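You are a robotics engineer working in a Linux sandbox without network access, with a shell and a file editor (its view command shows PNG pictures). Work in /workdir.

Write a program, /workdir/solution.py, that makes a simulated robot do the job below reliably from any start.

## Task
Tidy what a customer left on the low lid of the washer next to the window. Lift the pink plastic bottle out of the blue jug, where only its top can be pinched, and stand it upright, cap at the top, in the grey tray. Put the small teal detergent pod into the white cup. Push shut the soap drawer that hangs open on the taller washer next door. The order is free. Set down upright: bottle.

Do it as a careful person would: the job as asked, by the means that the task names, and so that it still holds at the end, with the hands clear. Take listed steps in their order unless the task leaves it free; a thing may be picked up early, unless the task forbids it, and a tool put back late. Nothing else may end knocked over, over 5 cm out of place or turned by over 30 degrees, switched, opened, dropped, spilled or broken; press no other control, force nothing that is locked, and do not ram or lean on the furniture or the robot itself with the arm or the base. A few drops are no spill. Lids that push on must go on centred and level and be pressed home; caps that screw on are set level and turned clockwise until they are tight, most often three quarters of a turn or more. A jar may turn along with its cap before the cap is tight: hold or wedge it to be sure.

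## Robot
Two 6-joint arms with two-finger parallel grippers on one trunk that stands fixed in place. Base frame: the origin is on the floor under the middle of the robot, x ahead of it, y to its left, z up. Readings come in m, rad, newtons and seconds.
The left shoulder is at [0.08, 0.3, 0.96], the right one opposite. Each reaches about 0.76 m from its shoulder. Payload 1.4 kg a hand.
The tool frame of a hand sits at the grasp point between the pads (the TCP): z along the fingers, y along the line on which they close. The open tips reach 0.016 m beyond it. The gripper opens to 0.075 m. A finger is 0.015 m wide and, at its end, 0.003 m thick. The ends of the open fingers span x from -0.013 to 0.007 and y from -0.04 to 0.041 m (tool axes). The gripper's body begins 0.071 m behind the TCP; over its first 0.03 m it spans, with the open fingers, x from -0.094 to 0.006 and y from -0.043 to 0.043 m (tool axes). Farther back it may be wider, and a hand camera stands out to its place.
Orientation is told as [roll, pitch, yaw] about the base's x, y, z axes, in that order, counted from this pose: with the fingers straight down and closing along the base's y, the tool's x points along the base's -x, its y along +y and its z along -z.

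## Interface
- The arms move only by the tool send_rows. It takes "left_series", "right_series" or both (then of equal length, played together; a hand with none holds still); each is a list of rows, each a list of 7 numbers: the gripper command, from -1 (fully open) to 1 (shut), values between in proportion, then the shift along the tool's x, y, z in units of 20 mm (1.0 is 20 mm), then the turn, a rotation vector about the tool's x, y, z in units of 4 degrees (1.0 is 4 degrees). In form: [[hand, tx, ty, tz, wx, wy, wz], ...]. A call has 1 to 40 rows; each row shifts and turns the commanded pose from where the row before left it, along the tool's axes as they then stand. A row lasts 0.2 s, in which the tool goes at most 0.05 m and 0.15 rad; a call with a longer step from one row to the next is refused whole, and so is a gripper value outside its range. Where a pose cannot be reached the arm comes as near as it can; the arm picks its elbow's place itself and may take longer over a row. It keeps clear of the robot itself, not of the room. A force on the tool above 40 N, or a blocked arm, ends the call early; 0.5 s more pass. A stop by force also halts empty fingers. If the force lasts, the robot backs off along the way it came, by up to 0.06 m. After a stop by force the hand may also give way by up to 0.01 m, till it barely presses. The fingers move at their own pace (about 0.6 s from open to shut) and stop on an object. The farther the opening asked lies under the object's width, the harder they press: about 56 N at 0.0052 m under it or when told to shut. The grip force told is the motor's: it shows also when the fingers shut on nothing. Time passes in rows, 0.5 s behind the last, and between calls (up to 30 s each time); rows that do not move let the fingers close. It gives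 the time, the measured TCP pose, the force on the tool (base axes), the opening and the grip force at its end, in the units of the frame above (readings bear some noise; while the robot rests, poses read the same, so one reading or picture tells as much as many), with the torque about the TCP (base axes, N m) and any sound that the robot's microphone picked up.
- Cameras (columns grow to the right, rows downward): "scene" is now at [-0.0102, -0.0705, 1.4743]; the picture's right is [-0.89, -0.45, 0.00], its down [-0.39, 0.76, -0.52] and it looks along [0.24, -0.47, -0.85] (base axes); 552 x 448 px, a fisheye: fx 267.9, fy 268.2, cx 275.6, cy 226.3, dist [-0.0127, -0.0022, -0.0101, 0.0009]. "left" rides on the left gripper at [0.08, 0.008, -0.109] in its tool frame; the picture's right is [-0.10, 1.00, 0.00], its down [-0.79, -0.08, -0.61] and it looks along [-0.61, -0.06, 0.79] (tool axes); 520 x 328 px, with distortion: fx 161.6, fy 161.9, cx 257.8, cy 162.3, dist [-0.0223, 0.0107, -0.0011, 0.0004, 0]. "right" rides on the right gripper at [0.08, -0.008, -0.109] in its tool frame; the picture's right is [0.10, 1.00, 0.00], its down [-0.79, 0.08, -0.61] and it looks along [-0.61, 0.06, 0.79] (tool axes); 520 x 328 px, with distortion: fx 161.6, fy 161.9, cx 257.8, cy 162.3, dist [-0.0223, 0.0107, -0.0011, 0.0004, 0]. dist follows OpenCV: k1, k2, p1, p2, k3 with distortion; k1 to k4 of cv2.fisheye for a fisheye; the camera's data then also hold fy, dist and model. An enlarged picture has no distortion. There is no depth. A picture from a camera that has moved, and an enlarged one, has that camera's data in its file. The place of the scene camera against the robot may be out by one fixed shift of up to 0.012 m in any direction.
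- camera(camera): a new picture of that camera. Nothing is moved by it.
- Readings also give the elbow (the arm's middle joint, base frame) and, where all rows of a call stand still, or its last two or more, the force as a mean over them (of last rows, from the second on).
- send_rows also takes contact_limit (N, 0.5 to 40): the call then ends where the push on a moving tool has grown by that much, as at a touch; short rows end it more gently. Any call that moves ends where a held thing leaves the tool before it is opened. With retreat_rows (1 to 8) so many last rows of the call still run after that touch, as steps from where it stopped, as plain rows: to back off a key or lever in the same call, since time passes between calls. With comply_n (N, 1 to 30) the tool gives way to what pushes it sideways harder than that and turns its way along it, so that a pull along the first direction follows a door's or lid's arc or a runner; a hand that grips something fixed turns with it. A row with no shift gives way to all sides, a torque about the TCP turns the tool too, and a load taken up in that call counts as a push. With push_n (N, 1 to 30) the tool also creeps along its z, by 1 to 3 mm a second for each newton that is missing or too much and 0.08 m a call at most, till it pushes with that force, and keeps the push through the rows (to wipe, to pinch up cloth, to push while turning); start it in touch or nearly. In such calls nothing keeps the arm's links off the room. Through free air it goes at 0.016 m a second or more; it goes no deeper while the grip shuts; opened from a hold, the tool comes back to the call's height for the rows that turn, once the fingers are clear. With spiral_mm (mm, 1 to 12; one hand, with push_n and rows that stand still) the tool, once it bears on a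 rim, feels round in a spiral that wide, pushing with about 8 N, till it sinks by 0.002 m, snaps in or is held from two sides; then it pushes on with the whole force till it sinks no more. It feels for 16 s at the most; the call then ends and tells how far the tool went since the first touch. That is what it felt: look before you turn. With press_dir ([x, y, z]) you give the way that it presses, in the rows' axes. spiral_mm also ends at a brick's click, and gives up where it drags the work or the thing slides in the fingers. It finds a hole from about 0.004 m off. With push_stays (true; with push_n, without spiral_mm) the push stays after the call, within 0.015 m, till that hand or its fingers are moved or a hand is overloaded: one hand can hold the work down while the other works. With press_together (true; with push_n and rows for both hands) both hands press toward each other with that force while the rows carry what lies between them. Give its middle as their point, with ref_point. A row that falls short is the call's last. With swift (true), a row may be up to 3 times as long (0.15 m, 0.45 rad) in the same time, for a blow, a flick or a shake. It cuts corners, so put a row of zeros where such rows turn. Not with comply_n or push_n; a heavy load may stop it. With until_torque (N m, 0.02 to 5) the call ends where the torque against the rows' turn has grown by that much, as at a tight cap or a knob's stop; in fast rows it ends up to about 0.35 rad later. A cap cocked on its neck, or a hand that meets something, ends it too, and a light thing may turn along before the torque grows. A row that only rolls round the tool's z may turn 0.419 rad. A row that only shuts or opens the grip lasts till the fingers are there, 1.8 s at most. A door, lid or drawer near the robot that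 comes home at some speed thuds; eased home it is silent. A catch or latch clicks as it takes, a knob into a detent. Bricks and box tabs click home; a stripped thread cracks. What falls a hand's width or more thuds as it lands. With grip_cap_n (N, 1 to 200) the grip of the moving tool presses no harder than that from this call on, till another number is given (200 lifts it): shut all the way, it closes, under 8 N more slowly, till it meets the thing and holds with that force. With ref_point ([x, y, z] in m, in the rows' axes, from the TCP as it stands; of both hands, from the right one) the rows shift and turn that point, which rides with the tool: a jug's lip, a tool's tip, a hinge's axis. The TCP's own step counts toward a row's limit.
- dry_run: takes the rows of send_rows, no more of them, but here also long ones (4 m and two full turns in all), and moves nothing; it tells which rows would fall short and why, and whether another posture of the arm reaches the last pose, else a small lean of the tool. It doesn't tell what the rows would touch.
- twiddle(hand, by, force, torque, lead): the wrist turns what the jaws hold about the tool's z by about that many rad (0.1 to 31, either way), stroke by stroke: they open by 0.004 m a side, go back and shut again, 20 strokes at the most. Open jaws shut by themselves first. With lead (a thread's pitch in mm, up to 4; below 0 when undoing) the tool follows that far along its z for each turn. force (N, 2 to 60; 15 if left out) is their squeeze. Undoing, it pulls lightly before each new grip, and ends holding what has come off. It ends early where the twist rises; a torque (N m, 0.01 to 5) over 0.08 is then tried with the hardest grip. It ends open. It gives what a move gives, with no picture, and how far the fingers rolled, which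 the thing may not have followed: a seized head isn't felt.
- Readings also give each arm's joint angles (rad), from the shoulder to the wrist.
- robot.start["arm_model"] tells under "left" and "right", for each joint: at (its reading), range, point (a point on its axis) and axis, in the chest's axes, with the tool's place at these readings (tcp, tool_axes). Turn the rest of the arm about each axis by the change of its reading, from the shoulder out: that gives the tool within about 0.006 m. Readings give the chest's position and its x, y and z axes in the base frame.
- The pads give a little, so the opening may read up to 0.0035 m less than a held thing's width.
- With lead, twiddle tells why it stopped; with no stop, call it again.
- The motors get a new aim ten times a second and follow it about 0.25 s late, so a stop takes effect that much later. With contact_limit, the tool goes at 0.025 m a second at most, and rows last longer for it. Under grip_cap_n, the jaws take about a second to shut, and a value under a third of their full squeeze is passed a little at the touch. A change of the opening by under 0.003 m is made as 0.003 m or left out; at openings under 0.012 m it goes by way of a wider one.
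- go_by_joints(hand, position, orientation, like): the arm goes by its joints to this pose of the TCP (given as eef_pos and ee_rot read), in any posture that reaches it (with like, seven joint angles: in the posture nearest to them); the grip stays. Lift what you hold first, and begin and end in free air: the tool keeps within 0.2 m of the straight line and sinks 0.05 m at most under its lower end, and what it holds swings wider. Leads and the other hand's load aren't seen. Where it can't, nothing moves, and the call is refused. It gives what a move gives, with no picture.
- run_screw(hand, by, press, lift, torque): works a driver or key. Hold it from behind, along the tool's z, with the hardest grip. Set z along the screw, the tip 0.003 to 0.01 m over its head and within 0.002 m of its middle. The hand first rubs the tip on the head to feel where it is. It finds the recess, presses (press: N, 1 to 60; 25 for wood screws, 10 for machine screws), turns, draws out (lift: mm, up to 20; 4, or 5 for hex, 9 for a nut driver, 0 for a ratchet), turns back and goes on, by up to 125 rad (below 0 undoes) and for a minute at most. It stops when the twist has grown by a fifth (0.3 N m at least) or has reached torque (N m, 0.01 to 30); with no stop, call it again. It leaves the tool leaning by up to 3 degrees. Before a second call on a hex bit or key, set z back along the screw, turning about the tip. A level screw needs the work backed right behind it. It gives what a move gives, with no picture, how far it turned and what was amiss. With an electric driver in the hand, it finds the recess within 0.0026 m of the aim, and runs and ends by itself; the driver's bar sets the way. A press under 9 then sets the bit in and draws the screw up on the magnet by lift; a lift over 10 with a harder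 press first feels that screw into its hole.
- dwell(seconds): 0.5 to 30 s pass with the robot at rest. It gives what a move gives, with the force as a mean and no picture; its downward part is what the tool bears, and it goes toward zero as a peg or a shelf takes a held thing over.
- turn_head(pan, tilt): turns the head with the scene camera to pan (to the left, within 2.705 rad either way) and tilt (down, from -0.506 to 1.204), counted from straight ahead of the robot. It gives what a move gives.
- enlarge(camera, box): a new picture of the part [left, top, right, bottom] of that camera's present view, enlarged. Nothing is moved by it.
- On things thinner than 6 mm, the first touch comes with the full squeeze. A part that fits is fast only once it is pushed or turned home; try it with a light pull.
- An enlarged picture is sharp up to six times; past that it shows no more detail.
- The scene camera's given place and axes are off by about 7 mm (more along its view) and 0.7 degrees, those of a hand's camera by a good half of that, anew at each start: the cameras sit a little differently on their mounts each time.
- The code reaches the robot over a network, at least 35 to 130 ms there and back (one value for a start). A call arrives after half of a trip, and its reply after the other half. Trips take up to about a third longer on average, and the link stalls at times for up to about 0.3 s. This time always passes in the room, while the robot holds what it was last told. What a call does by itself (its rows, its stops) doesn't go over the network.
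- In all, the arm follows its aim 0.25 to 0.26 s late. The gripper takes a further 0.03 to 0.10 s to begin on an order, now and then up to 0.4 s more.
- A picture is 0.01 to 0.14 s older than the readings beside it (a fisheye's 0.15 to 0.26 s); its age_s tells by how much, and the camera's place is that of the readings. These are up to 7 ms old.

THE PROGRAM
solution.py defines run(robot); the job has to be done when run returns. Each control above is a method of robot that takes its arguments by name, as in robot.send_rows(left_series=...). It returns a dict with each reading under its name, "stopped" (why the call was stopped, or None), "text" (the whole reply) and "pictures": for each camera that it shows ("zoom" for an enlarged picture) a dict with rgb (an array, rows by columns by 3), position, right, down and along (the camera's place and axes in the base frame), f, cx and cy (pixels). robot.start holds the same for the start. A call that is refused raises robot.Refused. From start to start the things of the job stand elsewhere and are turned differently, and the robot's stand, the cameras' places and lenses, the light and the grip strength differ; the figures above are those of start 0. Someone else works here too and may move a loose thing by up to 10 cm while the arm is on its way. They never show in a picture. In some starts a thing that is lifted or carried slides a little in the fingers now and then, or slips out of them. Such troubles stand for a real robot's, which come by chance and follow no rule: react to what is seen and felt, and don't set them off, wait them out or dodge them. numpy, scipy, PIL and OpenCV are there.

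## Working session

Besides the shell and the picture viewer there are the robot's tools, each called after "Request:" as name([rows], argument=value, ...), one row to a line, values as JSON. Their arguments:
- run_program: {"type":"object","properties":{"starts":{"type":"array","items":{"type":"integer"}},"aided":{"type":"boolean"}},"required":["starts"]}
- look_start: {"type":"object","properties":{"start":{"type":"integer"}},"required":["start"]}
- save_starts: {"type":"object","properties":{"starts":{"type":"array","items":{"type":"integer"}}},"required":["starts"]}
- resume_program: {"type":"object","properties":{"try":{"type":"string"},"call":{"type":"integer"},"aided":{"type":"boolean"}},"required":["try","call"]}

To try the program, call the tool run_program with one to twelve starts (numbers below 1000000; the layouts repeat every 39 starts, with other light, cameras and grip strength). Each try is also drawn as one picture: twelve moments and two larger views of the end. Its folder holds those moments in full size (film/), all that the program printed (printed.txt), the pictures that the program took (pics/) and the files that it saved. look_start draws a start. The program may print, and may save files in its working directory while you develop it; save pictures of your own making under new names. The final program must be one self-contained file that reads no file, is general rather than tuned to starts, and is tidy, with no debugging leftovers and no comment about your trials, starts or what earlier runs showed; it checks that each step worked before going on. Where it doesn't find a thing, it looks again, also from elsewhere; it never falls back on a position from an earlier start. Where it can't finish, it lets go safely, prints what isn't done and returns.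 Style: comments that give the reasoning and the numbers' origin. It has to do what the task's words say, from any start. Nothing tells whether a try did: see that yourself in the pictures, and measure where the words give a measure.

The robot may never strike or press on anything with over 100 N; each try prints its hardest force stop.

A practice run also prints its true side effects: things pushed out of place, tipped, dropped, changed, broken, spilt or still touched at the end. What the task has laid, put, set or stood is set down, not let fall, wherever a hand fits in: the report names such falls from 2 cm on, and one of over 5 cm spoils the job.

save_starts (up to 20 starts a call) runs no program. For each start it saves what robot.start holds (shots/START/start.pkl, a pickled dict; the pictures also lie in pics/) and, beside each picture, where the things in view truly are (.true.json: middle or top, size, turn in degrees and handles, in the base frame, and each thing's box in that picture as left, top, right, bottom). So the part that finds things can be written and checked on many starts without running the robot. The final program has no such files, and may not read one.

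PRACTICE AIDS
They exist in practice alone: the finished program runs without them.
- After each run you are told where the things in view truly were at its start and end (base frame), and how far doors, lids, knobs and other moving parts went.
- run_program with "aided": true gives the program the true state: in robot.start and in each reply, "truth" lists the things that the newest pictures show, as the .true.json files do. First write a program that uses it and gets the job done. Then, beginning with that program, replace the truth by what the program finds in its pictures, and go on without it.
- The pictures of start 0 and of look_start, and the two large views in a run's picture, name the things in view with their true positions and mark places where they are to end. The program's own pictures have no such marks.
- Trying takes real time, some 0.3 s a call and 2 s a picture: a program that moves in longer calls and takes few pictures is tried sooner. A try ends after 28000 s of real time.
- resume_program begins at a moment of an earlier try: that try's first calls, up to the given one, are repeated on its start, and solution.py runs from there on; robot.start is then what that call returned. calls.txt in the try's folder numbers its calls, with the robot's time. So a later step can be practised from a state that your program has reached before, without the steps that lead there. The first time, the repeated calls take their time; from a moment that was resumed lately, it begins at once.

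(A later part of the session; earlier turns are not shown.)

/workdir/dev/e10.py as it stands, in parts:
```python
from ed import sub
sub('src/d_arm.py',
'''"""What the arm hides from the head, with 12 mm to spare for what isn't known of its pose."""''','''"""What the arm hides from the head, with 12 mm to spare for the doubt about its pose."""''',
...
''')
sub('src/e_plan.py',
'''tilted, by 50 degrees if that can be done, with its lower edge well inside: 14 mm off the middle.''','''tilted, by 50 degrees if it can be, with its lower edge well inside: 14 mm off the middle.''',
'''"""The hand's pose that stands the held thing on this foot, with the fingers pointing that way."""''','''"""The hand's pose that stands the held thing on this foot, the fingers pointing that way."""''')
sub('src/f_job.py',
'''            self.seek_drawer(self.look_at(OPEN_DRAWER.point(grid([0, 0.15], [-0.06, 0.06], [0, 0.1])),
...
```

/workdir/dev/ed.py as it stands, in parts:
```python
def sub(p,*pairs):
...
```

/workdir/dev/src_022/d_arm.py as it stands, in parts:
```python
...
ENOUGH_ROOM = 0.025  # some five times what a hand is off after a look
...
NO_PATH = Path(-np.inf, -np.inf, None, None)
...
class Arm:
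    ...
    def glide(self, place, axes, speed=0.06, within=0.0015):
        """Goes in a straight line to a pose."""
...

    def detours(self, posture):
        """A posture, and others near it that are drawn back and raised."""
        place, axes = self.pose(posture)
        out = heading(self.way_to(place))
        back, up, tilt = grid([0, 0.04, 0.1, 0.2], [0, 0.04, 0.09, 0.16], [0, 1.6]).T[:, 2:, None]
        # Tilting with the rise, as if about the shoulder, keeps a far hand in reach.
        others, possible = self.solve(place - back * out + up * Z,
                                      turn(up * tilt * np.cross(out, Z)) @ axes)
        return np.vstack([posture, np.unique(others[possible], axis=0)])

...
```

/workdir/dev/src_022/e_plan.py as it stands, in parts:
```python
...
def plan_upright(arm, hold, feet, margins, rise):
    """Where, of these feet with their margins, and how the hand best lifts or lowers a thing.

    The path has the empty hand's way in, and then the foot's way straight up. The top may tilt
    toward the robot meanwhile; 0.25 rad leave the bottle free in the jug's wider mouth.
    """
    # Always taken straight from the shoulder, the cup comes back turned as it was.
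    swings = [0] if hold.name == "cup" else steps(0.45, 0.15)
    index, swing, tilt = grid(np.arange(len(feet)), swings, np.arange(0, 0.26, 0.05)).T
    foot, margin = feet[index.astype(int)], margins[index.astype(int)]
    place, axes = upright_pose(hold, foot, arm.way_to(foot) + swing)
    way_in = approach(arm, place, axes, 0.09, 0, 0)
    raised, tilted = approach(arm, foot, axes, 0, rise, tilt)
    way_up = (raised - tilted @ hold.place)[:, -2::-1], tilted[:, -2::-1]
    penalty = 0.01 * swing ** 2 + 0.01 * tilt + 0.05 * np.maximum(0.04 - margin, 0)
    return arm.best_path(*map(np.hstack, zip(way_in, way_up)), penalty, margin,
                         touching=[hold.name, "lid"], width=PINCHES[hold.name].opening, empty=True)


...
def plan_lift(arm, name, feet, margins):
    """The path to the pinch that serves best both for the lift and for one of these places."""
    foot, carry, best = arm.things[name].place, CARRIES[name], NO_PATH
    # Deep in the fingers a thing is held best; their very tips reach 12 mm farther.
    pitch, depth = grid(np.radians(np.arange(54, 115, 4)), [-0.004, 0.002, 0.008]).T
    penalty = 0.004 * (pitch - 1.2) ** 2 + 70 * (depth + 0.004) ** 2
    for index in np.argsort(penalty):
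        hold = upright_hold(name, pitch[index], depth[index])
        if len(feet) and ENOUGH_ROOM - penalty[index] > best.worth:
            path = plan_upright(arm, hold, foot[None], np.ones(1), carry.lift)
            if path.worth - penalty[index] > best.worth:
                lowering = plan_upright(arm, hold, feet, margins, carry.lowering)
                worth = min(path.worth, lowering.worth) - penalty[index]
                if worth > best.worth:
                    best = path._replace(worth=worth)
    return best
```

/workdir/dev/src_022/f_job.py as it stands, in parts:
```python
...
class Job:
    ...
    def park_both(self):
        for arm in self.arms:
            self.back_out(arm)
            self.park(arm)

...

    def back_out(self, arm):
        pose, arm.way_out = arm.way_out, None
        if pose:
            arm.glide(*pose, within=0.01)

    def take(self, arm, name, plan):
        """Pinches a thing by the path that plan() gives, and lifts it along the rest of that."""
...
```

```bash
cd /workdir/dev; cat > e11.py <<'EOF'
from ed import sub
sub('src/e_plan.py',
'''    # Always taken straight from the shoulder''','''    if not len(feet):
        return NO_PATH
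    # Always taken straight from the shoulder''',
'''if len(feet) and ENOUGH_ROOM''','''if ENOUGH_ROOM''')
sub('src/f_job.py',
'''    def back_out(self, arm):
        pose, arm.way_out = arm.way_out, None
        if pose:
            arm.glide(*pose, within=0.01)

''','',
'self.back_out(arm)','arm.back_out()')
sub('src/d_arm.py',
'''    def detours(self, posture):''','''    def back_out(self):
        pose, self.way_out = self.way_out, None
        if pose:
            self.glide(*pose, within=0.01)

    def detours(self, posture):''')
EOF
python e11.py && python build.py final && python names.py && OMP_NUM_THREADS=1 python -W ignore fake.py 2 8 23 7 1 14; tail -12 ../solution.py; grep -n -i -E 'open\(|pickle|truth|start [0-9]|trial run|debug|import ' ../solution.py
```

```text
unused def run
unused arg hand_view self
unused arg check_hold self
unused arg release self
undefined set()
 2 123s  53 calls cpu  5 low 0.024 left close_in          tilt  3 podtilt 40; slant 9 h 0.25 roll -1.8; None; 
 8 172s  89 calls cpu 12 low 0.025 right close_in bottle  tilt  6 cup [ 1. -7.]; podtilt 40; slant 13 h 0.27 roll -1.8; cup [-1.  7.]; None; 
23 118s  53 calls cpu  4 low 0.029 right close_in bottle  tilt  0 podtilt 29; slant 23 h 0.28 roll -1.2; None; 
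 7 123s  53 calls cpu  5 low 0.022 right close_in bottle  tilt 20 podtilt 36; slant 17 h 0.30 roll -1.8; None; 
 1 122s  53 calls cpu  4 low 0.023 right close_in pod     tilt  0 podtilt 50; slant 19 h 0.28 roll -1.2; None; 
14 174s  89 calls cpu 14 low 0.025 right close_in bottle  tilt  9 cup [1. 7.]; podtilt 40; slant 3 h 0.28 roll -1.8; cup [-1. -7.]; None; 
            self.park_both()


def run(robot):
    job = None
    try:
        job = Job(robot)
        job.work()
    except (Trouble, robot.Refused) as trouble:
        print(f"Giving up: {trouble}.")
    left = job.left if job else STEPS.keys() - {"cup"}
    print("Not done: " + "; ".join(STEPS[name] for name in left) if left else "All done.")
12:import collections
13:import copy
14:import itertools
16:import cv2
17:import numpy as np
18:from scipy.spatial.transform import Rotation
```

Request:
run_program(starts=[390,391,392,393,394,395,396,397,398,399,400,401])

```text
start 390: the program ran to its end; ended at 191 s after 133 calls; force stops 0; side effects: none; picture: runs/023_start390/film.png
truly, at the start (base frame, m): opened softener bottle middle [0.379, -0.652, 1.008], turned -129.0 degrees; counter catch tray middle [0.481, -0.464, 0.935], turned -80.0 degrees; detergent pod middle [0.282, -0.766, 0.914], turned -93.0 degrees; dosing cup middle [0.189, -0.81, 0.948], turned -132.0 degrees; washer 3 soap drawer middle [0.551, -0.168, 0.794], slid to 0.1 (shut 0.0, open 0.15); washer 3 stop key middle [0.671, -0.101, 0.934], slid to -0.0 (shut 0.0, open 0.003); wringer drip jug middle [0.379, -0.652, 0.97], turned -129.0 degrees; washer 4 quick key middle [0.679, -0.548, 0.964], slid to -0.0 (shut 0.0, open 0.003); washer 4 gentle key middle [0.701, -0.522, 0.964], slid to -0.0 (shut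 0.0, open 0.003); washer 4 rinse key middle [0.657, -0.574, 0.964], slid to -0.0 (shut 0.0, open 0.003); washer 4 normal key middle [0.722, -0.496, 0.964], slid to -0.0 (shut 0.0, open 0.003); washer 4 door middle [0.324, -0.525, 0.572], turned to 0.0 degrees (shut 0.0, open 92.0); washer 3 start key middle [0.703, -0.063, 0.934], slid to -0.0 (shut 0.0, open 0.003); lid middle [0.379, -0.652, 1.099], turned -129.0 degrees
truly, at the end (base frame, m): opened softener bottle middle [0.497, -0.461, 1.008], turned -102.0 degrees; counter catch tray middle [0.481, -0.464, 0.935], turned -80.0 degrees; dosing cup middle [0.19, -0.811, 0.948], turned -132.0 degrees; washer 3 soap drawer middle [0.628, -0.231, 0.794], slid to 0.0 (shut 0.0, open 0.15); washer 4 soap drawer middle [0.192, -0.765, 0.794], slid to 0.0 (shut 0.0, open 0.15); wringer drip jug middle [0.375, -0.652, 0.97], turned -130.0 degrees; lid middle [0.497, -0.461, 1.099], turned -102.0 degrees
truly, parts that move: washer 3 soap drawer slides from 0 (shut) to 150 (open) mm: 100 at the start, -0 to 100 on the way, 0 at the end; washer 3 stop key slides from 0 (shut) to 3 (open) mm: -0 at the start, -0 to -0 on the way, -0 at the end; washer 4 quick key slides from 0 (shut) to 3 (open) mm: -0 at the start, -0 to -0 on the way, -0 at the end; washer 4 gentle key slides from 0 (shut) to 3 (open) mm: -0 at the start, -0 to -0 on the way, -0 at the end; washer 4 rinse key slides from 0 (shut) to 3 (open) mm: -0 at the start, -0 to -0 on the way, -0 at the end; washer 4 normal key slides from 0 (shut) to 3 (open) mm: -0 at the start, -0 to -0 on the way, -0 at the end; washer 4 door turns from 0 (shut) to 92 (open) degrees: 0 at the start, 0 to 0 on the way, 0 at the end; washer 3 start key slides from 0 (shut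) to 3 (open) mm: -0 at the start, -0 to -0 on the way, -0 at the end
All done.

start 391: the program ran to its end; ended at 204 s after 135 calls; force stops 0; side effects: none; picture: runs/023_start391/film.png
truly, at the start (base frame, m): opened softener bottle middle [0.429, -0.603, 1.008], turned -131.0 degrees; counter catch tray middle [0.58, -0.476, 0.935], turned -156.0 degrees; detergent pod middle [0.329, -0.716, 0.914], turned 74.0 degrees; dosing cup middle [0.261, -0.68, 0.948], turned 46.0 degrees; washer 3 soap drawer middle [0.592, -0.155, 0.794], slid to 0.1 (shut 0.0, open 0.15); washer 4 soap drawer middle [0.21, -0.738, 0.794], slid to 0.0 (shut 0.0, open 0.15); wringer drip jug middle [0.429, -0.603, 0.97], turned -131.0 degrees; lid middle [0.429, -0.603, 1.099], turned -131.0 degrees; washer 4 door middle [0.352, -0.503, 0.572], turned to 0.0 degrees (shut 0.0, open 92.0)
truly, at the end (base frame, m): opened softener bottle middle [0.588, -0.493, 1.008], turned -112.0 degrees; counter catch tray middle [0.58, -0.476, 0.935], turned -156.0 degrees; dosing cup middle [0.266, -0.685, 0.948], turned 48.0 degrees; washer 3 soap drawer middle [0.667, -0.221, 0.794], slid to 0.0 (shut 0.0, open 0.15); washer 4 soap drawer middle [0.21, -0.738, 0.794], slid to 0.0 (shut 0.0, open 0.15); wringer drip jug middle [0.429, -0.603, 0.97], turned -132.0 degrees
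truly, parts that move: washer 3 soap drawer slides from 0 (shut) to 150 (open) mm: 100 at the start, -0 to 100 on the way, 0 at the end; washer 4 soap drawer slides from 0 (shut) to 150 (open) mm: 0 at the start, 0 to 0 on the way, 0 at the end; washer 4 door turns from 0 (shut) to 92 (open) degrees: 0 at the start, 0 to 0 on the way, 0 at the end; washer 3 stop key slides from 0 (shut) to 3 (open) mm: -0 at the start, -0 to -0 on the way, -0 at the end; washer 3 start key slides from 0 (shut) to 3 (open) mm: -0 at the start, -0 to -0 on the way, -0 at the end; washer 3 rinse key slides from 0 (shut) to 3 (open) mm: -0 at the start, -0 to -0 on the way, -0 at the end; washer 3 cold key slides from 0 (shut) to 3 (open) mm: -0 at the start, -0 to -0 on the way, -0 at the end; washer 3 gentle key slides from 0 (shut) to 3 (open) mm: -0 at the start, -0 to -0 on the way, -0 at the end
All done.

start 392: the program ran to its end; ended at 390 s after 208 calls; force stops 0; side effects: none; picture: runs/023_start392/film.png
truly, at the start (base frame, m): opened softener bottle middle [0.688, -0.144, 1.008], turned -87.0 degrees; counter catch tray middle [0.633, 0.095, 0.935], turned -77.0 degrees; detergent pod middle [0.689, -0.291, 0.914], turned 57.0 degrees; dosing cup middle [0.605, -0.396, 0.948], turned -33.0 degrees; washer 3 soap drawer middle [0.493, 0.3, 0.794], slid to 0.1 (shut 0.0, open 0.15); washer 3 stop key middle [0.539, 0.429, 0.934], slid to -0.0 (shut 0.0, open 0.003); washer 3 start key middle [0.536, 0.479, 0.934], slid to -0.0 (shut 0.0, open 0.003); washer 4 soap drawer middle [0.625, -0.385, 0.794], slid to 0.0 (shut 0.0, open 0.15); wringer drip jug middle [0.688, -0.144, 0.97], turned -87.0 degrees; lid middle [0.688, -0.144, 1.099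], turned -87.0 degrees; washer 4 door middle [0.563, -0.117, 0.572], turned to 0.0 degrees (shut 0.0, open 92.0); washer 3 door middle [0.532, 0.572, 0.572], turned to 0.0 degrees (shut 0.0, open 112.0)
truly, at the end (base frame, m): opened softener bottle middle [0.616, 0.098, 1.008], turned -75.0 degrees; counter catch tray middle [0.633, 0.095, 0.935], turned -77.0 degrees; dosing cup middle [0.599, -0.396, 0.948], turned -33.0 degrees; washer 3 soap drawer middle [0.593, 0.304, 0.794], slid to -0.0 (shut 0.0, open 0.15); washer 3 start key middle [0.536, 0.479, 0.934], slid to -0.0 (shut 0.0, open 0.003); washer 3 rinse key middle [0.529, 0.604, 0.927], slid to -0.0 (shut 0.0, open 0.003); washer 3 stop key middle [0.539, 0.429, 0.934], slid to -0.0 (shut 0.0, open 0.003); washer 3 cold key middle [0.533, 0.638, 0.959], slid to -0.0 (shut 0.0, open 0.003); washer 3 quick key middle [0.528, 0.638, 0.927], slid to -0.0 (shut 0.0, open 0.003); washer 3 warm key middle [0.531, 0.672, 0.959], slid to -0.0 (shut 0.0, open 0.003); washer 3 gentle key middle [0.526, 0.672, 0.927], slid to -0.0 (shut 0.0, open 0.003); washer 3 hot key middle [0.53, 0.706, 0.959], slid to -0.0 (shut 0.0, open 0.003); washer 3 normal key middle [0.525, 0.706, 0.927], slid to -0.0 (shut 0.0, open 0.003); washer 4 soap drawer middle [0.625, -0.385, 0.794], slid to 0.0 (shut 0.0, open 0.15); wringer drip jug middle [0.683, -0.145, 0.97], turned -88.0 degrees
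truly, parts that move: washer 3 soap drawer slides from 0 (shut) to 150 (open) mm: 100 at the start, -0 to 100 on the way, -0 at the end; washer 3 stop key slides from 0 (shut) to 3 (open) mm: -0 at the start, -0 to -0 on the way, -0 at the end; washer 3 start key slides from 0 (shut) to 3 (open) mm: -0 at the start, -0 to -0 on the way, -0 at the end; washer 4 soap drawer slides from 0 (shut) to 150 (open) mm: 0 at the start, 0 to 0 on the way, 0 at the end; washer 4 door turns from 0 (shut) to 92 (open) degrees: 0 at the start, 0 to 0 on the way, 0 at the end; washer 3 door turns from 0 (shut) to 112 (open) degrees: 0 at the start, 0 to 0 on the way, 0 at the end; washer 3 rinse key slides from 0 (shut) to 3 (open) mm: -0 at the start, -0 to -0 on the way, -0 at the end; washer 3 cold key slides from 0 (shut) to 3 (open) mm: -0 at the start, -0 to -0 on the way, -0 at the end
Looking again: the right hand doesn't make out what is before it.
Looking again: the right arm has no way to the drawer.
Looking again: the left hand doesn't make out what is before it.
All done.

start 393: the program ran to its end; ended at 200 s after 141 calls; force stops 0; side effects: none; picture: runs/023_start393/film.png
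truly, at the start (base frame, m): opened softener bottle middle [0.689, -0.265, 1.008], turned -97.0 degrees; counter catch tray middle [0.665, -0.033, 0.935], turned -92.0 degrees; detergent pod middle [0.663, -0.383, 0.914], turned -177.0 degrees; dosing cup middle [0.697, -0.5, 0.948], turned -28.0 degrees; washer 3 soap drawer middle [0.57, 0.2, 0.794], slid to 0.1 (shut 0.0, open 0.15); washer 3 start key middle [0.642, 0.37, 0.934], slid to -0.0 (shut 0.0, open 0.003); washer 4 soap drawer middle [0.586, -0.497, 0.794], slid to 0.0 (shut 0.0, open 0.15); wringer drip jug middle [0.689, -0.265, 0.97], turned -97.0 degrees; washer 3 rinse key middle [0.656, 0.494, 0.927], slid to -0.0 (shut 0.0, open 0.003); washer 3 quick key middle [0.66, 0.528, 0.927], slid to -0.0 (shut 0.0, open 0.003); washer 3 cold key middle [0.665, 0.528, 0.959], slid to -0.0 (shut 0.0, open 0.003); lid middle [0.689, -0.265, 1.099], turned -97.0 degrees; washer 4 door middle [0.57, -0.223, 0.572], turned to 0.0 degrees (shut 0.0, open 92.0); washer 3 gentle key middle [0.664, 0.562, 0.927], slid to -0.0 (shut 0.0, open 0.003); washer 3 warm key middle [0.669, 0.561, 0.959], slid to -0.0 (shut 0.0, open 0.003); washer 3 normal key middle [0.668, 0.596, 0.927], slid to -0.0 (shut 0.0, open 0.003)
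truly, at the end (base frame, m): opened softener bottle middle [0.654, -0.031, 1.008], turned -76.0 degrees; counter catch tray middle [0.665, -0.033, 0.935], turned -92.0 degrees; dosing cup middle [0.695, -0.499, 0.948], turned -28.0 degrees; washer 3 soap drawer middle [0.669, 0.188, 0.794], slid to -0.0 (shut 0.0, open 0.15); washer 3 start key middle [0.642, 0.37, 0.934], slid to -0.0 (shut 0.0, open 0.003); washer 3 stop key middle [0.636, 0.321, 0.934], slid to -0.0 (shut 0.0, open 0.003); washer 3 rinse key middle [0.656, 0.494, 0.927], slid to -0.0 (shut 0.0, open 0.003); washer 3 cold key middle [0.665, 0.528, 0.959], slid to -0.0 (shut 0.0, open 0.003); washer 3 quick key middle [0.66, 0.528, 0.927], slid to -0.0 (shut 0.0, open 0.003); washer 3 warm key middle [0.669, 0.561, 0.959], slid to -0.0 (shut 0.0, open 0.003); washer 3 gentle key middle [0.664, 0.562, 0.927], slid to -0.0 (shut 0.0, open 0.003); washer 4 soap drawer middle [0.586, -0.497, 0.794], slid to 0.0 (shut 0.0, open 0.15); washer 3 hot key middle [0.673, 0.595, 0.959], slid to -0.0 (shut 0.0, open 0.003); washer 3 normal key middle [0.668, 0.596, 0.927], slid to -0.0 (shut 0.0, open 0.003)
truly, parts that move: washer 3 soap drawer slides from 0 (shut) to 150 (open) mm: 100 at the start, -0 to 100 on the way, -0 at the end; washer 3 start key slides from 0 (shut) to 3 (open) mm: -0 at the start, -0 to -0 on the way, -0 at the end; washer 4 soap drawer slides from 0 (shut) to 150 (open) mm: 0 at the start, 0 to 0 on the way, 0 at the end; washer 3 rinse key slides from 0 (shut) to 3 (open) mm: -0 at the start, -0 to -0 on the way, -0 at the end; washer 3 quick key slides from 0 (shut) to 3 (open) mm: -0 at the start, -0 to -0 on the way, -0 at the end; washer 3 cold key slides from 0 (shut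) to 3 (open) mm: -0 at the start, -0 to -0 on the way, -0 at the end; washer 4 door turns from 0 (shut) to 92 (open) degrees: 0 at the start, 0 to 0 on the way, 0 at the end; washer 3 gentle key slides from 0 (shut) to 3 (open) mm: -0 at the start, -0 to -0 on the way, -0 at the end
All done.

start 394: the program ran to its end; ended at 235 s after 163 calls; force stops 0; side effects: none; picture: runs/023_start394/film.png
truly, at the start (base frame, m): opened softener bottle middle [0.683, -0.226, 1.008], turned -91.0 degrees; counter catch tray middle [0.725, -0.028, 0.935], turned 144.0 degrees; detergent pod middle [0.694, -0.337, 0.914], turned 52.0 degrees; dosing cup middle [0.578, -0.312, 0.948], turned 107.0 degrees; washer 3 soap drawer middle [0.517, 0.266, 0.794], slid to 0.1 (shut 0.0, open 0.15); washer 3 stop key middle [0.57, 0.393, 0.934], slid to -0.0 (shut 0.0, open 0.003); washer 3 start key middle [0.571, 0.443, 0.934], slid to -0.0 (shut 0.0, open 0.003); washer 4 soap drawer middle [0.606, -0.425, 0.794], slid to 0.0 (shut 0.0, open 0.15); wringer drip jug middle [0.683, -0.226, 0.97], turned -91.0 degrees; washer 3 rinse key middle [0.571, 0.568, 0.927], slid to -0.0 (shut 0.0, open 0.003); washer 3 quick key middle [0.572, 0.602, 0.927], slid to -0.0 (shut 0.0, open 0.003); lid middle [0.683, -0.226, 1.099], turned -91.0 degrees; washer 4 door middle [0.561, -0.154, 0.572], turned to 0.0 degrees (shut 0.0, open 92.0); washer 3 door middle [0.572, 0.536, 0.572], turned to 0.0 degrees (shut 0.0, open 112.0)
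truly, at the end (base frame, m): opened softener bottle middle [0.712, -0.05, 1.008], turned -77.0 degrees; counter catch tray middle [0.725, -0.028, 0.935], turned 144.0 degrees; detergent pod middle [0.582, -0.314, 0.932]; dosing cup middle [0.578, -0.314, 0.948], turned 106.0 degrees; washer 3 soap drawer middle [0.617, 0.265, 0.794], slid to -0.0 (shut 0.0, open 0.15); washer 3 start key middle [0.571, 0.443, 0.934], slid to -0.0 (shut 0.0, open 0.003); washer 3 rinse key middle [0.571, 0.568, 0.927], slid to -0.0 (shut 0.0, open 0.003); washer 3 stop key middle [0.57, 0.393, 0.934], slid to -0.0 (shut 0.0, open 0.003); washer 3 cold key middle [0.577, 0.602, 0.959], slid to -0.0 (shut 0.0, open 0.003); washer 3 quick key middle [0.572, 0.602, 0.927], slid to -0.0 (shut 0.0, open 0.003); washer 3 warm key middle [0.578, 0.636, 0.959], slid to -0.0 (shut 0.0, open 0.003); washer 3 gentle key middle [0.572, 0.636, 0.927], slid to -0.0 (shut 0.0, open 0.003); washer 4 soap drawer middle [0.606, -0.425, 0.794], slid to 0.0 (shut 0.0, open 0.15); washer 3 hot key middle [0.578, 0.67, 0.959], slid to -0.0 (shut 0.0, open 0.003); washer 3 normal key middle [0.573, 0.67, 0.927], slid to -0.0 (shut 0.0, open 0.003); wringer drip jug middle [0.683, -0.226, 0.97], turned -91.0 degrees
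truly, parts that move: washer 3 soap drawer slides from 0 (shut) to 150 (open) mm: 100 at the start, -0 to 100 on the way, -0 at the end; washer 3 stop key slides from 0 (shut) to 3 (open) mm: -0 at the start, -0 to -0 on the way, -0 at the end; washer 3 start key slides from 0 (shut) to 3 (open) mm: -0 at the start, -0 to -0 on the way, -0 at the end; washer 4 soap drawer slides from 0 (shut) to 150 (open) mm: 0 at the start, 0 to 0 on the way, 0 at the end; washer 3 rinse key slides from 0 (shut) to 3 (open) mm: -0 at the start, -0 to -0 on the way, -0 at the end; washer 3 quick key slides from 0 (shut) to 3 (open) mm: -0 at the start, -0 to -0 on the way, -0 at the end; washer 4 door turns from 0 (shut) to 92 (open) degrees: 0 at the start, 0 to 0 on the way, 0 at the end; washer 3 door turns from 0 (shut) to 112 (open) degrees: 0 at the start, 0 to 0 on the way, 0 at the end
All done.

start 395: the program ran to its end; ended at 214 s after 149 calls; force stops 0; side effects: none; picture: runs/023_start395/film.png
truly, at the start (base frame, m): opened softener bottle middle [0.72, -0.093, 1.008], turned -90.0 degrees; counter catch tray middle [0.698, 0.069, 0.935], turned -100.0 degrees; detergent pod middle [0.627, -0.078, 0.914], turned -161.0 degrees; dosing cup middle [0.672, -0.281, 0.948], turned 112.0 degrees; washer 3 soap drawer middle [0.509, 0.245, 0.794], slid to 0.1 (shut 0.0, open 0.15); washer 3 start key middle [0.56, 0.422, 0.934], slid to -0.0 (shut 0.0, open 0.003); washer 4 soap drawer middle [0.609, -0.445, 0.794], slid to 0.0 (shut 0.0, open 0.15); washer 3 rinse key middle [0.559, 0.547, 0.927], slid to -0.0 (shut 0.0, open 0.003); washer 3 quick key middle [0.559, 0.581, 0.927], slid to -0.0 (shut 0.0, open 0.003); washer 3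 gentle key middle [0.559, 0.615, 0.927], slid to -0.0 (shut 0.0, open 0.003); washer 4 door middle [0.56, -0.175, 0.572], turned to 0.0 degrees (shut 0.0, open 92.0); wringer drip jug middle [0.72, -0.093, 0.97], turned -90.0 degrees; washer 3 door middle [0.559, 0.515, 0.572], turned to 0.0 degrees (shut 0.0, open 112.0); lid middle [0.72, -0.093, 1.099], turned -90.0 degrees
truly, at the end (base frame, m): opened softener bottle middle [0.675, 0.069, 1.008], turned -76.0 degrees; counter catch tray middle [0.698, 0.069, 0.935], turned -100.0 degrees; dosing cup middle [0.672, -0.281, 0.948], turned 113.0 degrees; washer 3 soap drawer middle [0.609, 0.245, 0.794], slid to -0.0 (shut 0.0, open 0.15); washer 3 rinse key middle [0.559, 0.547, 0.927], slid to -0.0 (shut 0.0, open 0.003); washer 3 start key middle [0.56, 0.422, 0.934], slid to -0.0 (shut 0.0, open 0.003); washer 3 cold key middle [0.564, 0.581, 0.959], slid to -0.0 (shut 0.0, open 0.003); washer 3 quick key middle [0.559, 0.581, 0.927], slid to -0.0 (shut 0.0, open 0.003); washer 3 stop key middle [0.56, 0.372, 0.934], slid to -0.0 (shut 0.0, open 0.003); washer 3 warm key middle [0.564, 0.615, 0.959], slid to -0.0 (shut 0.0, open 0.003); washer 3 gentle key middle [0.559, 0.615, 0.927], slid to -0.0 (shut 0.0, open 0.003); washer 3 hot key middle [0.564, 0.649, 0.959], slid to -0.0 (shut 0.0, open 0.003); washer 3 normal key middle [0.559, 0.649, 0.927], slid to -0.0 (shut 0.0, open 0.003); washer 4 soap drawer middle [0.609, -0.445, 0.794], slid to 0.0 (shut 0.0, open 0.15); washer 3 vault lock middle [0.593, 0.762, 0.93], turned to 0.0 degrees (shut 0.0, open 90.0)
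truly, parts that move: washer 3 soap drawer slides from 0 (shut) to 150 (open) mm: 100 at the start, -0 to 100 on the way, -0 at the end; washer 3 start key slides from 0 (shut) to 3 (open) mm: -0 at the start, -0 to -0 on the way, -0 at the end; washer 4 soap drawer slides from 0 (shut) to 150 (open) mm: 0 at the start, 0 to 0 on the way, 0 at the end; washer 3 rinse key slides from 0 (shut) to 3 (open) mm: -0 at the start, -0 to -0 on the way, -0 at the end; washer 3 quick key slides from 0 (shut) to 3 (open) mm: -0 at the start, -0 to -0 on the way, -0 at the end; washer 3 gentle key slides from 0 (shut) to 3 (open) mm: -0 at the start, -0 to -0 on the way, -0 at the end; washer 4 door turns from 0 (shut) to 92 (open) degrees: 0 at the start, 0 to 0 on the way, 0 at the end; washer 3 door turns from 0 (shut) to 112 (open) degrees: 0 at the start, 0 to 0 on the way, 0 at the end
All done.

start 396: the program ran to its end; ended at 284 s after 185 calls; force stops 0; side effects: none; picture: runs/023_start396/film.png
truly, at the start (base frame, m): opened softener bottle middle [0.667, -0.147, 1.008], turned -92.0 degrees; counter catch tray middle [0.66, 0.067, 0.935], turned -92.0 degrees; detergent pod middle [0.57, -0.099, 0.914], turned 3.0 degrees; dosing cup middle [0.638, -0.323, 0.948], turned 63.0 degrees; washer 3 soap drawer middle [0.507, 0.261, 0.794], slid to 0.1 (shut 0.0, open 0.15); washer 3 stop key middle [0.562, 0.387, 0.934], slid to -0.0 (shut 0.0, open 0.003); washer 3 start key middle [0.564, 0.437, 0.934], slid to -0.0 (shut 0.0, open 0.003); washer 4 soap drawer middle [0.583, -0.432, 0.794], slid to 0.0 (shut 0.0, open 0.15); washer 3 rinse key middle [0.567, 0.562, 0.927], slid to -0.0 (shut 0.0, open 0.003); wringer drip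 jug middle [0.667, -0.147, 0.97], turned -92.0 degrees; washer 3 quick key middle [0.568, 0.596, 0.927], slid to -0.0 (shut 0.0, open 0.003); washer 4 door middle [0.543, -0.16, 0.572], turned to 0.0 degrees (shut 0.0, open 92.0); lid middle [0.667, -0.147, 1.099], turned -92.0 degrees; washer 3 door middle [0.567, 0.53, 0.572], turned to 0.0 degrees (shut 0.0, open 112.0)
truly, at the end (base frame, m): opened softener bottle middle [0.649, 0.069, 1.008], turned -73.0 degrees; counter catch tray middle [0.66, 0.067, 0.935], turned -92.0 degrees; detergent pod middle [0.629, -0.323, 0.931]; dosing cup middle [0.632, -0.323, 0.948], turned 63.0 degrees; washer 3 soap drawer middle [0.607, 0.258, 0.794], slid to -0.0 (shut 0.0, open 0.15); washer 3 start key middle [0.564, 0.437, 0.934], slid to -0.0 (shut 0.0, open 0.003); washer 3 rinse key middle [0.567, 0.562, 0.927], slid to -0.0 (shut 0.0, open 0.003); washer 3 stop key middle [0.562, 0.387, 0.934], slid to -0.0 (shut 0.0, open 0.003); washer 3 cold key middle [0.573, 0.596, 0.959], slid to -0.0 (shut 0.0, open 0.003); washer 3 quick key middle [0.568, 0.596, 0.927], slid to -0.0 (shut 0.0, open 0.003); washer 4 soap drawer middle [0.583, -0.432, 0.794], slid to 0.0 (shut 0.0, open 0.15); washer 3 warm key middle [0.574, 0.63, 0.959], slid to -0.0 (shut 0.0, open 0.003); washer 3 gentle key middle [0.569, 0.63, 0.927], slid to -0.0 (shut 0.0, open 0.003); washer 3 hot key middle [0.576, 0.664, 0.959], slid to -0.0 (shut 0.0, open 0.003); washer 3 normal key middle [0.57, 0.664, 0.927], slid to -0.0 (shut 0.0, open 0.003)
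truly, parts that move: washer 3 soap drawer slides from 0 (shut) to 150 (open) mm: 100 at the start, -0 to 100 on the way, -0 at the end; washer 3 stop key slides from 0 (shut) to 3 (open) mm: -0 at the start, -0 to -0 on the way, -0 at the end; washer 3 start key slides from 0 (shut) to 3 (open) mm: -0 at the start, -0 to -0 on the way, -0 at the end; washer 4 soap drawer slides from 0 (shut) to 150 (open) mm: 0 at the start, 0 to 0 on the way, 0 at the end; washer 3 rinse key slides from 0 (shut) to 3 (open) mm: -0 at the start, -0 to -0 on the way, -0 at the end; washer 3 quick key slides from 0 (shut) to 3 (open) mm: -0 at the start, -0 to -0 on the way, -0 at the end; washer 4 door turns from 0 (shut) to 92 (open) degrees: 0 at the start, 0 to 0 on the way, 0 at the end; washer 3 door turns from 0 (shut) to 112 (open) degrees: 0 at the start, 0 to 0 on the way, 0 at the end
Looking again: not found: pod.
All done.

start 397: the program ran to its end; ended at 233 s after 162 calls; force stops 0; side effects: none; picture: runs/023_start397/film.png
truly, at the start (base frame, m): opened softener bottle middle [0.741, -0.057, 1.008], turned -87.0 degrees; counter catch tray middle [0.692, 0.121, 0.935], turned -93.0 degrees; detergent pod middle [0.614, -0.03, 0.914], turned 145.0 degrees; dosing cup middle [0.732, -0.184, 0.948], turned 42.0 degrees; washer 3 soap drawer middle [0.483, 0.266, 0.794], slid to 0.1 (shut 0.0, open 0.15); washer 3 stop key middle [0.527, 0.396, 0.934], slid to -0.0 (shut 0.0, open 0.003); washer 3 start key middle [0.524, 0.446, 0.934], slid to -0.0 (shut 0.0, open 0.003); washer 4 soap drawer middle [0.622, -0.417, 0.794], slid to 0.0 (shut 0.0, open 0.15); washer 4 door middle [0.558, -0.15, 0.572], turned to 0.0 degrees (shut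 0.0, open 92.0); washer 3 door middle [0.519, 0.539, 0.572], turned to 0.0 degrees (shut 0.0, open 112.0); wringer drip jug middle [0.741, -0.057, 0.97], turned -87.0 degrees
truly, at the end (base frame, m): opened softener bottle middle [0.66, 0.105, 1.008], turned -72.0 degrees; counter catch tray middle [0.692, 0.121, 0.935], turned -93.0 degrees; detergent pod middle [0.723, -0.186, 0.93]; dosing cup middle [0.726, -0.185, 0.948], turned 39.0 degrees; washer 3 soap drawer middle [0.583, 0.272, 0.794], slid to -0.0 (shut 0.0, open 0.15); washer 3 start key middle [0.524, 0.446, 0.934], slid to -0.0 (shut 0.0, open 0.003); washer 3 rinse key middle [0.516, 0.571, 0.927], slid to -0.0 (shut 0.0, open 0.003); washer 3 cold key middle [0.519, 0.605, 0.959], slid to -0.0 (shut 0.0, open 0.003); washer 3 stop key middle [0.527, 0.396, 0.934], slid to -0.0 (shut 0.0, open 0.003); washer 3 quick key middle [0.514, 0.605, 0.927], slid to -0.0 (shut 0.0, open 0.003); washer 3 warm key middle [0.518, 0.639, 0.959], slid to -0.0 (shut 0.0, open 0.003); washer 3 gentle key middle [0.512, 0.639, 0.927], slid to -0.0 (shut 0.0, open 0.003); washer 3 hot key middle [0.516, 0.673, 0.959], slid to -0.0 (shut 0.0, open 0.003); washer 3 normal key middle [0.511, 0.673, 0.927], slid to -0.0 (shut 0.0, open 0.003); washer 4 soap drawer middle [0.622, -0.417, 0.794], slid to 0.0 (shut 0.0, open 0.15); washer 3 vault lock middle [0.538, 0.788, 0.93], turned to 0.0 degrees (shut 0.0, open 90.0)
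truly, parts that move: washer 3 soap drawer slides from 0 (shut) to 150 (open) mm: 100 at the start, -0 to 100 on the way, -0 at the end; washer 3 stop key slides from 0 (shut) to 3 (open) mm: -0 at the start, -0 to -0 on the way, -0 at the end; washer 3 start key slides from 0 (shut) to 3 (open) mm: -0 at the start, -0 to -0 on the way, -0 at the end; washer 4 soap drawer slides from 0 (shut) to 150 (open) mm: 0 at the start, 0 to 0 on the way, 0 at the end; washer 4 door turns from 0 (shut) to 92 (open) degrees: 0 at the start, 0 to 0 on the way, 0 at the end; washer 3 door turns from 0 (shut) to 112 (open) degrees: 0 at the start, 0 to 0 on the way, 0 at the end; washer 3 rinse key slides from 0 (shut) to 3 (open) mm: -0 at the start, -0 to -0 on the way, -0 at the end; washer 3 cold key slides from 0 (shut) to 3 (open) mm: -0 at the start, -0 to -0 on the way, -0 at the end
All done.

start 398: the program ran to its end; ended at 387 s after 287 calls; force stops 0; side effects: none; picture: runs/023_start398/film.png
truly, at the start (base frame, m): opened softener bottle middle [0.689, -0.235, 1.008], turned -96.0 degrees; counter catch tray middle [0.66, -0.033, 0.935], turned -99.0 degrees; dosing cup middle [0.576, -0.399, 0.948], turned -34.0 degrees; washer 3 soap drawer middle [0.556, 0.154, 0.794], slid to 0.1 (shut 0.0, open 0.15); washer 3 stop key middle [0.621, 0.275, 0.934], slid to -0.0 (shut 0.0, open 0.003); washer 3 start key middle [0.626, 0.325, 0.934], slid to -0.0 (shut 0.0, open 0.003); washer 3 rinse key middle [0.638, 0.449, 0.927], slid to -0.0 (shut 0.0, open 0.003); washer 3 quick key middle [0.642, 0.483, 0.927], slid to -0.0 (shut 0.0, open 0.003); wringer drip jug middle [0.689, -0.235, 0.97], turned -96.0 degrees; washer 4 soap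 drawer middle [0.582, -0.543, 0.794], slid to 0.0 (shut 0.0, open 0.15); washer 3 cold key middle [0.647, 0.482, 0.959], slid to -0.0 (shut 0.0, open 0.003); washer 3 gentle key middle [0.645, 0.517, 0.927], slid to -0.0 (shut 0.0, open 0.003); washer 3 warm key middle [0.651, 0.516, 0.959], slid to -0.0 (shut 0.0, open 0.003); washer 4 door middle [0.562, -0.269, 0.572], turned to 0.0 degrees (shut 0.0, open 92.0); washer 3 normal key middle [0.649, 0.551, 0.927], slid to -0.0 (shut 0.0, open 0.003); washer 3 hot key middle [0.654, 0.55, 0.959], slid to -0.0 (shut 0.0, open 0.003)
truly, at the end (base frame, m): opened softener bottle middle [0.654, -0.026, 1.008], turned -77.0 degrees; counter catch tray middle [0.66, -0.033, 0.935], turned -99.0 degrees; dosing cup middle [0.58, -0.403, 0.948], turned -34.0 degrees; washer 3 soap drawer middle [0.656, 0.143, 0.794], slid to -0.0 (shut 0.0, open 0.15); washer 3 rinse key middle [0.638, 0.449, 0.927], slid to -0.0 (shut 0.0, open 0.003); washer 3 start key middle [0.626, 0.325, 0.934], slid to -0.0 (shut 0.0, open 0.003); washer 3 cold key middle [0.647, 0.482, 0.959], slid to -0.0 (shut 0.0, open 0.003); washer 3 quick key middle [0.642, 0.483, 0.927], slid to -0.0 (shut 0.0, open 0.003); washer 3 warm key middle [0.651, 0.516, 0.959], slid to -0.0 (shut 0.0, open 0.003); washer 3 stop key middle [0.621, 0.275, 0.934], slid to -0.0 (shut 0.0, open 0.003); washer 3 gentle key middle [0.645, 0.517, 0.927], slid to -0.0 (shut 0.0, open 0.003); washer 3 hot key middle [0.654, 0.55, 0.959], slid to -0.0 (shut 0.0, open 0.003); washer 3 normal key middle [0.649, 0.551, 0.927], slid to -0.0 (shut 0.0, open 0.003); washer 4 soap drawer middle [0.582, -0.543, 0.794], slid to 0.0 (shut 0.0, open 0.15)
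truly, parts that move: washer 3 soap drawer slides from 0 (shut) to 150 (open) mm: 100 at the start, -0 to 100 on the way, -0 at the end; washer 3 stop key slides from 0 (shut) to 3 (open) mm: -0 at the start, -0 to -0 on the way, -0 at the end; washer 3 start key slides from 0 (shut) to 3 (open) mm: -0 at the start, -0 to -0 on the way, -0 at the end; washer 3 rinse key slides from 0 (shut) to 3 (open) mm: -0 at the start, -0 to -0 on the way, -0 at the end; washer 3 quick key slides from 0 (shut) to 3 (open) mm: -0 at the start, -0 to -0 on the way, -0 at the end; washer 4 soap drawer slides from 0 (shut) to 150 (open) mm: 0 at the start, 0 to 0 on the way, 0 at the end; washer 3 cold key slides from 0 (shut) to 3 (open) mm: -0 at the start, -0 to -0 on the way, -0 at the end; washer 3 gentle key slides from 0 (shut) to 3 (open) mm: -0 at the start, -0 to -0 on the way, -0 at the end
Looking again: the pod slipped out of the fingers.
Looking again: not found: cup.
Looking again: not found: cup.
Looking again: not found: cup.
All done.

start 399: the program ran to its end; ended at 202 s after 136 calls; force stops 0; side effects: none; picture: runs/023_start399/film.png
truly, at the start (base frame, m): opened softener bottle middle [0.706, -0.13, 1.008], turned -92.0 degrees; counter catch tray middle [0.675, 0.064, 0.935], turned -114.0 degrees; detergent pod middle [0.611, -0.241, 0.914], turned -65.0 degrees; dosing cup middle [0.754, -0.371, 0.948], turned 172.0 degrees; washer 3 soap drawer middle [0.546, 0.247, 0.794], slid to 0.1 (shut 0.0, open 0.15); washer 3 start key middle [0.603, 0.423, 0.934], slid to -0.0 (shut 0.0, open 0.003); washer 4 soap drawer middle [0.62, -0.446, 0.794], slid to 0.0 (shut 0.0, open 0.15); washer 3 rinse key middle [0.607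, 0.548, 0.927], slid to -0.0 (shut 0.0, open 0.003); washer 3 quick key middle [0.608, 0.582, 0.927], slid to -0.0 (shut 0.0, open 0.003); wringer drip jug middle [0.706, -0.13, 0.97], turned -92.0 degrees; washer 3 gentle key middle [0.609, 0.616, 0.927], slid to -0.0 (shut 0.0, open 0.003); washer 4 door middle [0.581, -0.174, 0.572], turned to 0.0 degrees (shut 0.0, open 92.0); lid middle [0.706, -0.13, 1.099], turned -92.0 degrees; washer 3 door middle [0.606, 0.516, 0.572], turned to 0.0 degrees (shut 0.0, open 112.0)
truly, at the end (base frame, m): opened softener bottle middle [0.661, 0.069, 1.008], turned -75.0 degrees; counter catch tray middle [0.675, 0.064, 0.935], turned -114.0 degrees; detergent pod middle [0.747, -0.371, 0.931]; dosing cup middle [0.754, -0.371, 0.948], turned 172.0 degrees; washer 3 soap drawer middle [0.646, 0.244, 0.794], slid to -0.0 (shut 0.0, open 0.15); washer 3 start key middle [0.603, 0.423, 0.934], slid to -0.0 (shut 0.0, open 0.003); washer 3 rinse key middle [0.607, 0.548, 0.927], slid to -0.0 (shut 0.0, open 0.003); washer 3 cold key middle [0.613, 0.582, 0.959], slid to -0.0 (shut 0.0, open 0.003); washer 3 quick key middle [0.608, 0.582, 0.927], slid to -0.0 (shut 0.0, open 0.003); washer 3 stop key middle [0.602, 0.373, 0.934], slid to -0.0 (shut 0.0, open 0.003); washer 4 soap drawer middle [0.62, -0.446, 0.794], slid to 0.0 (shut 0.0, open 0.15); washer 3 warm key middle [0.614, 0.616, 0.959], slid to -0.0 (shut 0.0, open 0.003); washer 3 gentle key middle [0.609, 0.616, 0.927], slid to -0.0 (shut 0.0, open 0.003); washer 3 hot key middle [0.616, 0.65, 0.959], slid to -0.0 (shut 0.0, open 0.003); washer 3 normal key middle [0.611, 0.65, 0.927], slid to -0.0 (shut 0.0, open 0.003)
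truly, parts that move: washer 3 soap drawer slides from 0 (shut) to 150 (open) mm: 100 at the start, -0 to 100 on the way, -0 at the end; washer 3 start key slides from 0 (shut) to 3 (open) mm: -0 at the start, -0 to -0 on the way, -0 at the end; washer 4 soap drawer slides from 0 (shut) to 150 (open) mm: 0 at the start, 0 to 0 on the way, 0 at the end; washer 3 rinse key slides from 0 (shut) to 3 (open) mm: -0 at the start, -0 to -0 on the way, -0 at the end; washer 3 quick key slides from 0 (shut) to 3 (open) mm: -0 at the start, -0 to -0 on the way, -0 at the end; washer 3 gentle key slides from 0 (shut) to 3 (open) mm: -0 at the start, -0 to -0 on the way, -0 at the end; washer 4 door turns from 0 (shut) to 92 (open) degrees: 0 at the start, 0 to 0 on the way, 0 at the end; washer 3 door turns from 0 (shut) to 112 (open) degrees: 0 at the start, 0 to 0 on the way, 0 at the end
All done.

start 400: the program ran to its end; ended at 238 s after 168 calls; force stops 0; side effects: none; picture: runs/023_start400/film.png
truly, at the start (base frame, m): opened softener bottle middle [0.67, -0.226, 1.008], turned -94.0 degrees; counter catch tray middle [0.727, -0.038, 0.935], turned 180.0 degrees; detergent pod middle [0.571, -0.294, 0.914], turned 122.0 degrees; dosing cup middle [0.694, -0.46, 0.948], turned -151.0 degrees; washer 3 soap drawer middle [0.523, 0.193, 0.794], slid to 0.1 (shut 0.0, open 0.15); washer 3 rinse key middle [0.592, 0.491, 0.927], slid to -0.0 (shut 0.0, open 0.003); washer 4 soap drawer middle [0.579, -0.502, 0.794], slid to 0.0 (shut 0.0, open 0.15); wringer drip jug middle [0.67, -0.226, 0.97], turned -94.0 degrees; washer 3 quick key middle [0.594, 0.525, 0.927], slid to -0.0 (shut 0.0, open 0.003); washer 3 cold key middle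 [0.599, 0.525, 0.959], slid to -0.0 (shut 0.0, open 0.003); washer 3 gentle key middle [0.596, 0.559, 0.927], slid to -0.0 (shut 0.0, open 0.003); washer 3 warm key middle [0.601, 0.559, 0.959], slid to -0.0 (shut 0.0, open 0.003); washer 4 door middle [0.547, -0.23, 0.572], turned to 0.0 degrees (shut 0.0, open 92.0); washer 3 normal key middle [0.598, 0.593, 0.927], slid to -0.0 (shut 0.0, open 0.003); lid middle [0.67, -0.226, 1.099], turned -94.0 degrees; washer 3 door middle [0.59, 0.459, 0.572], turned to 0.0 degrees (shut 0.0, open 112.0)
truly, at the end (base frame, m): opened softener bottle middle [0.731, -0.062, 1.008], turned -81.0 degrees; counter catch tray middle [0.727, -0.038, 0.935], turned 180.0 degrees; detergent pod middle [0.7, -0.459, 0.931]; dosing cup middle [0.694, -0.46, 0.948], turned -151.0 degrees; washer 3 soap drawer middle [0.623, 0.186, 0.794], slid to 0.0 (shut 0.0, open 0.15); washer 3 start key middle [0.585, 0.367, 0.934], slid to -0.0 (shut 0.0, open 0.003); washer 3 rinse key middle [0.592, 0.491, 0.927], slid to -0.0 (shut 0.0, open 0.003); washer 3 stop key middle [0.582, 0.317, 0.934], slid to -0.0 (shut 0.0, open 0.003); washer 3 cold key middle [0.599, 0.525, 0.959], slid to -0.0 (shut 0.0, open 0.003); washer 3 quick key middle [0.594, 0.525, 0.927], slid to -0.0 (shut 0.0, open 0.003); washer 3 warm key middle [0.601, 0.559, 0.959], slid to -0.0 (shut 0.0, open 0.003); washer 3 gentle key middle [0.596, 0.559, 0.927], slid to -0.0 (shut 0.0, open 0.003); washer 3 hot key middle [0.603, 0.593, 0.959], slid to -0.0 (shut 0.0, open 0.003); washer 3 normal key middle [0.598, 0.593, 0.927], slid to -0.0 (shut 0.0, open 0.003); washer 4 soap drawer middle [0.579, -0.502, 0.794], slid to 0.0 (shut 0.0, open 0.15); washer 3 vault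 lock middle [0.639, 0.704, 0.93], turned to 0.0 degrees (shut 0.0, open 90.0)
truly, parts that move: washer 3 soap drawer slides from 0 (shut) to 150 (open) mm: 100 at the start, 0 to 100 on the way, 0 at the end; washer 3 rinse key slides from 0 (shut) to 3 (open) mm: -0 at the start, -0 to -0 on the way, -0 at the end; washer 4 soap drawer slides from 0 (shut) to 150 (open) mm: 0 at the start, 0 to 0 on the way, 0 at the end; washer 3 quick key slides from 0 (shut) to 3 (open) mm: -0 at the start, -0 to -0 on the way, -0 at the end; washer 3 cold key slides from 0 (shut) to 3 (open) mm: -0 at the start, -0 to -0 on the way, -0 at the end; washer 3 gentle key slides from 0 (shut) to 3 (open) mm: -0 at the start, -0 to -0 on the way, -0 at the end; washer 3 warm key slides from 0 (shut) to 3 (open) mm: -0 at the start, -0 to -0 on the way, -0 at the end; washer 4 door turns from 0 (shut) to 92 (open) degrees: 0 at the start, 0 to 0 on the way, 0 at the end
Looking again: not found: cup.
All done.

start 401: the program ran to its end; ended at 311 s after 205 calls; force stops 0; side effects: none; picture: runs/023_start401/film.png
truly, at the start (base frame, m): opened softener bottle middle [0.688, -0.144, 1.008], turned -86.0 degrees; counter catch tray middle [0.714, 0.061, 0.935], turned 23.0 degrees; detergent pod middle [0.719, -0.255, 0.914], turned 178.0 degrees; dosing cup middle [0.711, -0.334, 0.948], turned 159.0 degrees; washer 3 soap drawer middle [0.485, 0.274, 0.794], slid to 0.1 (shut 0.0, open 0.15); washer 3 stop key middle [0.527, 0.404, 0.934], slid to -0.0 (shut 0.0, open 0.003); washer 3 start key middle [0.524, 0.454, 0.934], slid to -0.0 (shut 0.0, open 0.003); washer 4 soap drawer middle [0.632, -0.408, 0.794], slid to 0.0 (shut 0.0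, open 0.15); wringer drip jug middle [0.688, -0.144, 0.97], turned -86.0 degrees; washer 4 door middle [0.565, -0.142, 0.572], turned to 0.0 degrees (shut 0.0, open 92.0); lid middle [0.688, -0.144, 1.099], turned -86.0 degrees; washer 3 door middle [0.517, 0.547, 0.572], turned to 0.0 degrees (shut 0.0, open 112.0)
truly, at the end (base frame, m): opened softener bottle middle [0.715, 0.026, 1.008], turned -74.0 degrees; counter catch tray middle [0.714, 0.061, 0.935], turned 23.0 degrees; dosing cup middle [0.626, -0.316, 0.948], turned 158.0 degrees; washer 3 soap drawer middle [0.585, 0.281, 0.794], slid to -0.0 (shut 0.0, open 0.15); washer 3 start key middle [0.524, 0.454, 0.934], slid to -0.0 (shut 0.0, open 0.003); washer 3 rinse key middle [0.514, 0.579, 0.927], slid to -0.0 (shut 0.0, open 0.003); washer 3 stop key middle [0.527, 0.404, 0.934], slid to -0.0 (shut 0.0, open 0.003); washer 3 cold key middle [0.517, 0.613, 0.959], slid to -0.0 (shut 0.0, open 0.003); washer 3 quick key middle [0.512, 0.613, 0.927], slid to -0.0 (shut 0.0, open 0.003); washer 3 warm key middle [0.515, 0.647, 0.959], slid to -0.0 (shut 0.0, open 0.003); washer 3 gentle key middle [0.509, 0.647, 0.927], slid to -0.0 (shut 0.0, open 0.003); washer 3 hot key middle [0.512, 0.681, 0.959], slid to -0.0 (shut 0.0, open 0.003); washer 3 normal key middle [0.507, 0.681, 0.927], slid to -0.0 (shut 0.0, open 0.003); washer 4 soap drawer middle [0.632, -0.408, 0.794], slid to 0.0 (shut 0.0, open 0.15); washer 3 vault lock middle [0.533, 0.796, 0.93], turned to 0.0 degrees (shut 0.0, open 90.0); wringer drip jug middle [0.686, -0.145, 0.97], turned -86.0 degrees
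truly, parts that move: washer 3 soap drawer slides from 0 (shut) to 150 (open) mm: 100 at the start, -0 to 100 on the way, -0 at the end; washer 3 stop key slides from 0 (shut) to 3 (open) mm: -0 at the start, -0 to -0 on the way, -0 at the end; washer 3 start key slides from 0 (shut) to 3 (open) mm: -0 at the start, -0 to -0 on the way, -0 at the end; washer 4 soap drawer slides from 0 (shut) to 150 (open) mm: 0 at the start, 0 to 0 on the way, 0 at the end; washer 4 door turns from 0 (shut) to 92 (open) degrees: 0 at the start, 0 to 0 on the way, 0 at the end; washer 3 door turns from 0 (shut) to 112 (open) degrees: 0 at the start, 0 to 0 on the way, 0 at the end; washer 3 rinse key slides from 0 (shut) to 3 (open) mm: -0 at the start, -0 to -0 on the way, -0 at the end; washer 3 cold key slides from 0 (shut) to 3 (open) mm: -0 at the start, -0 to -0 on the way, -0 at the end
Looking again: the right hand doesn't make out what is before it.
Looking again: the right hand doesn't make out what is before it.
All done.
```

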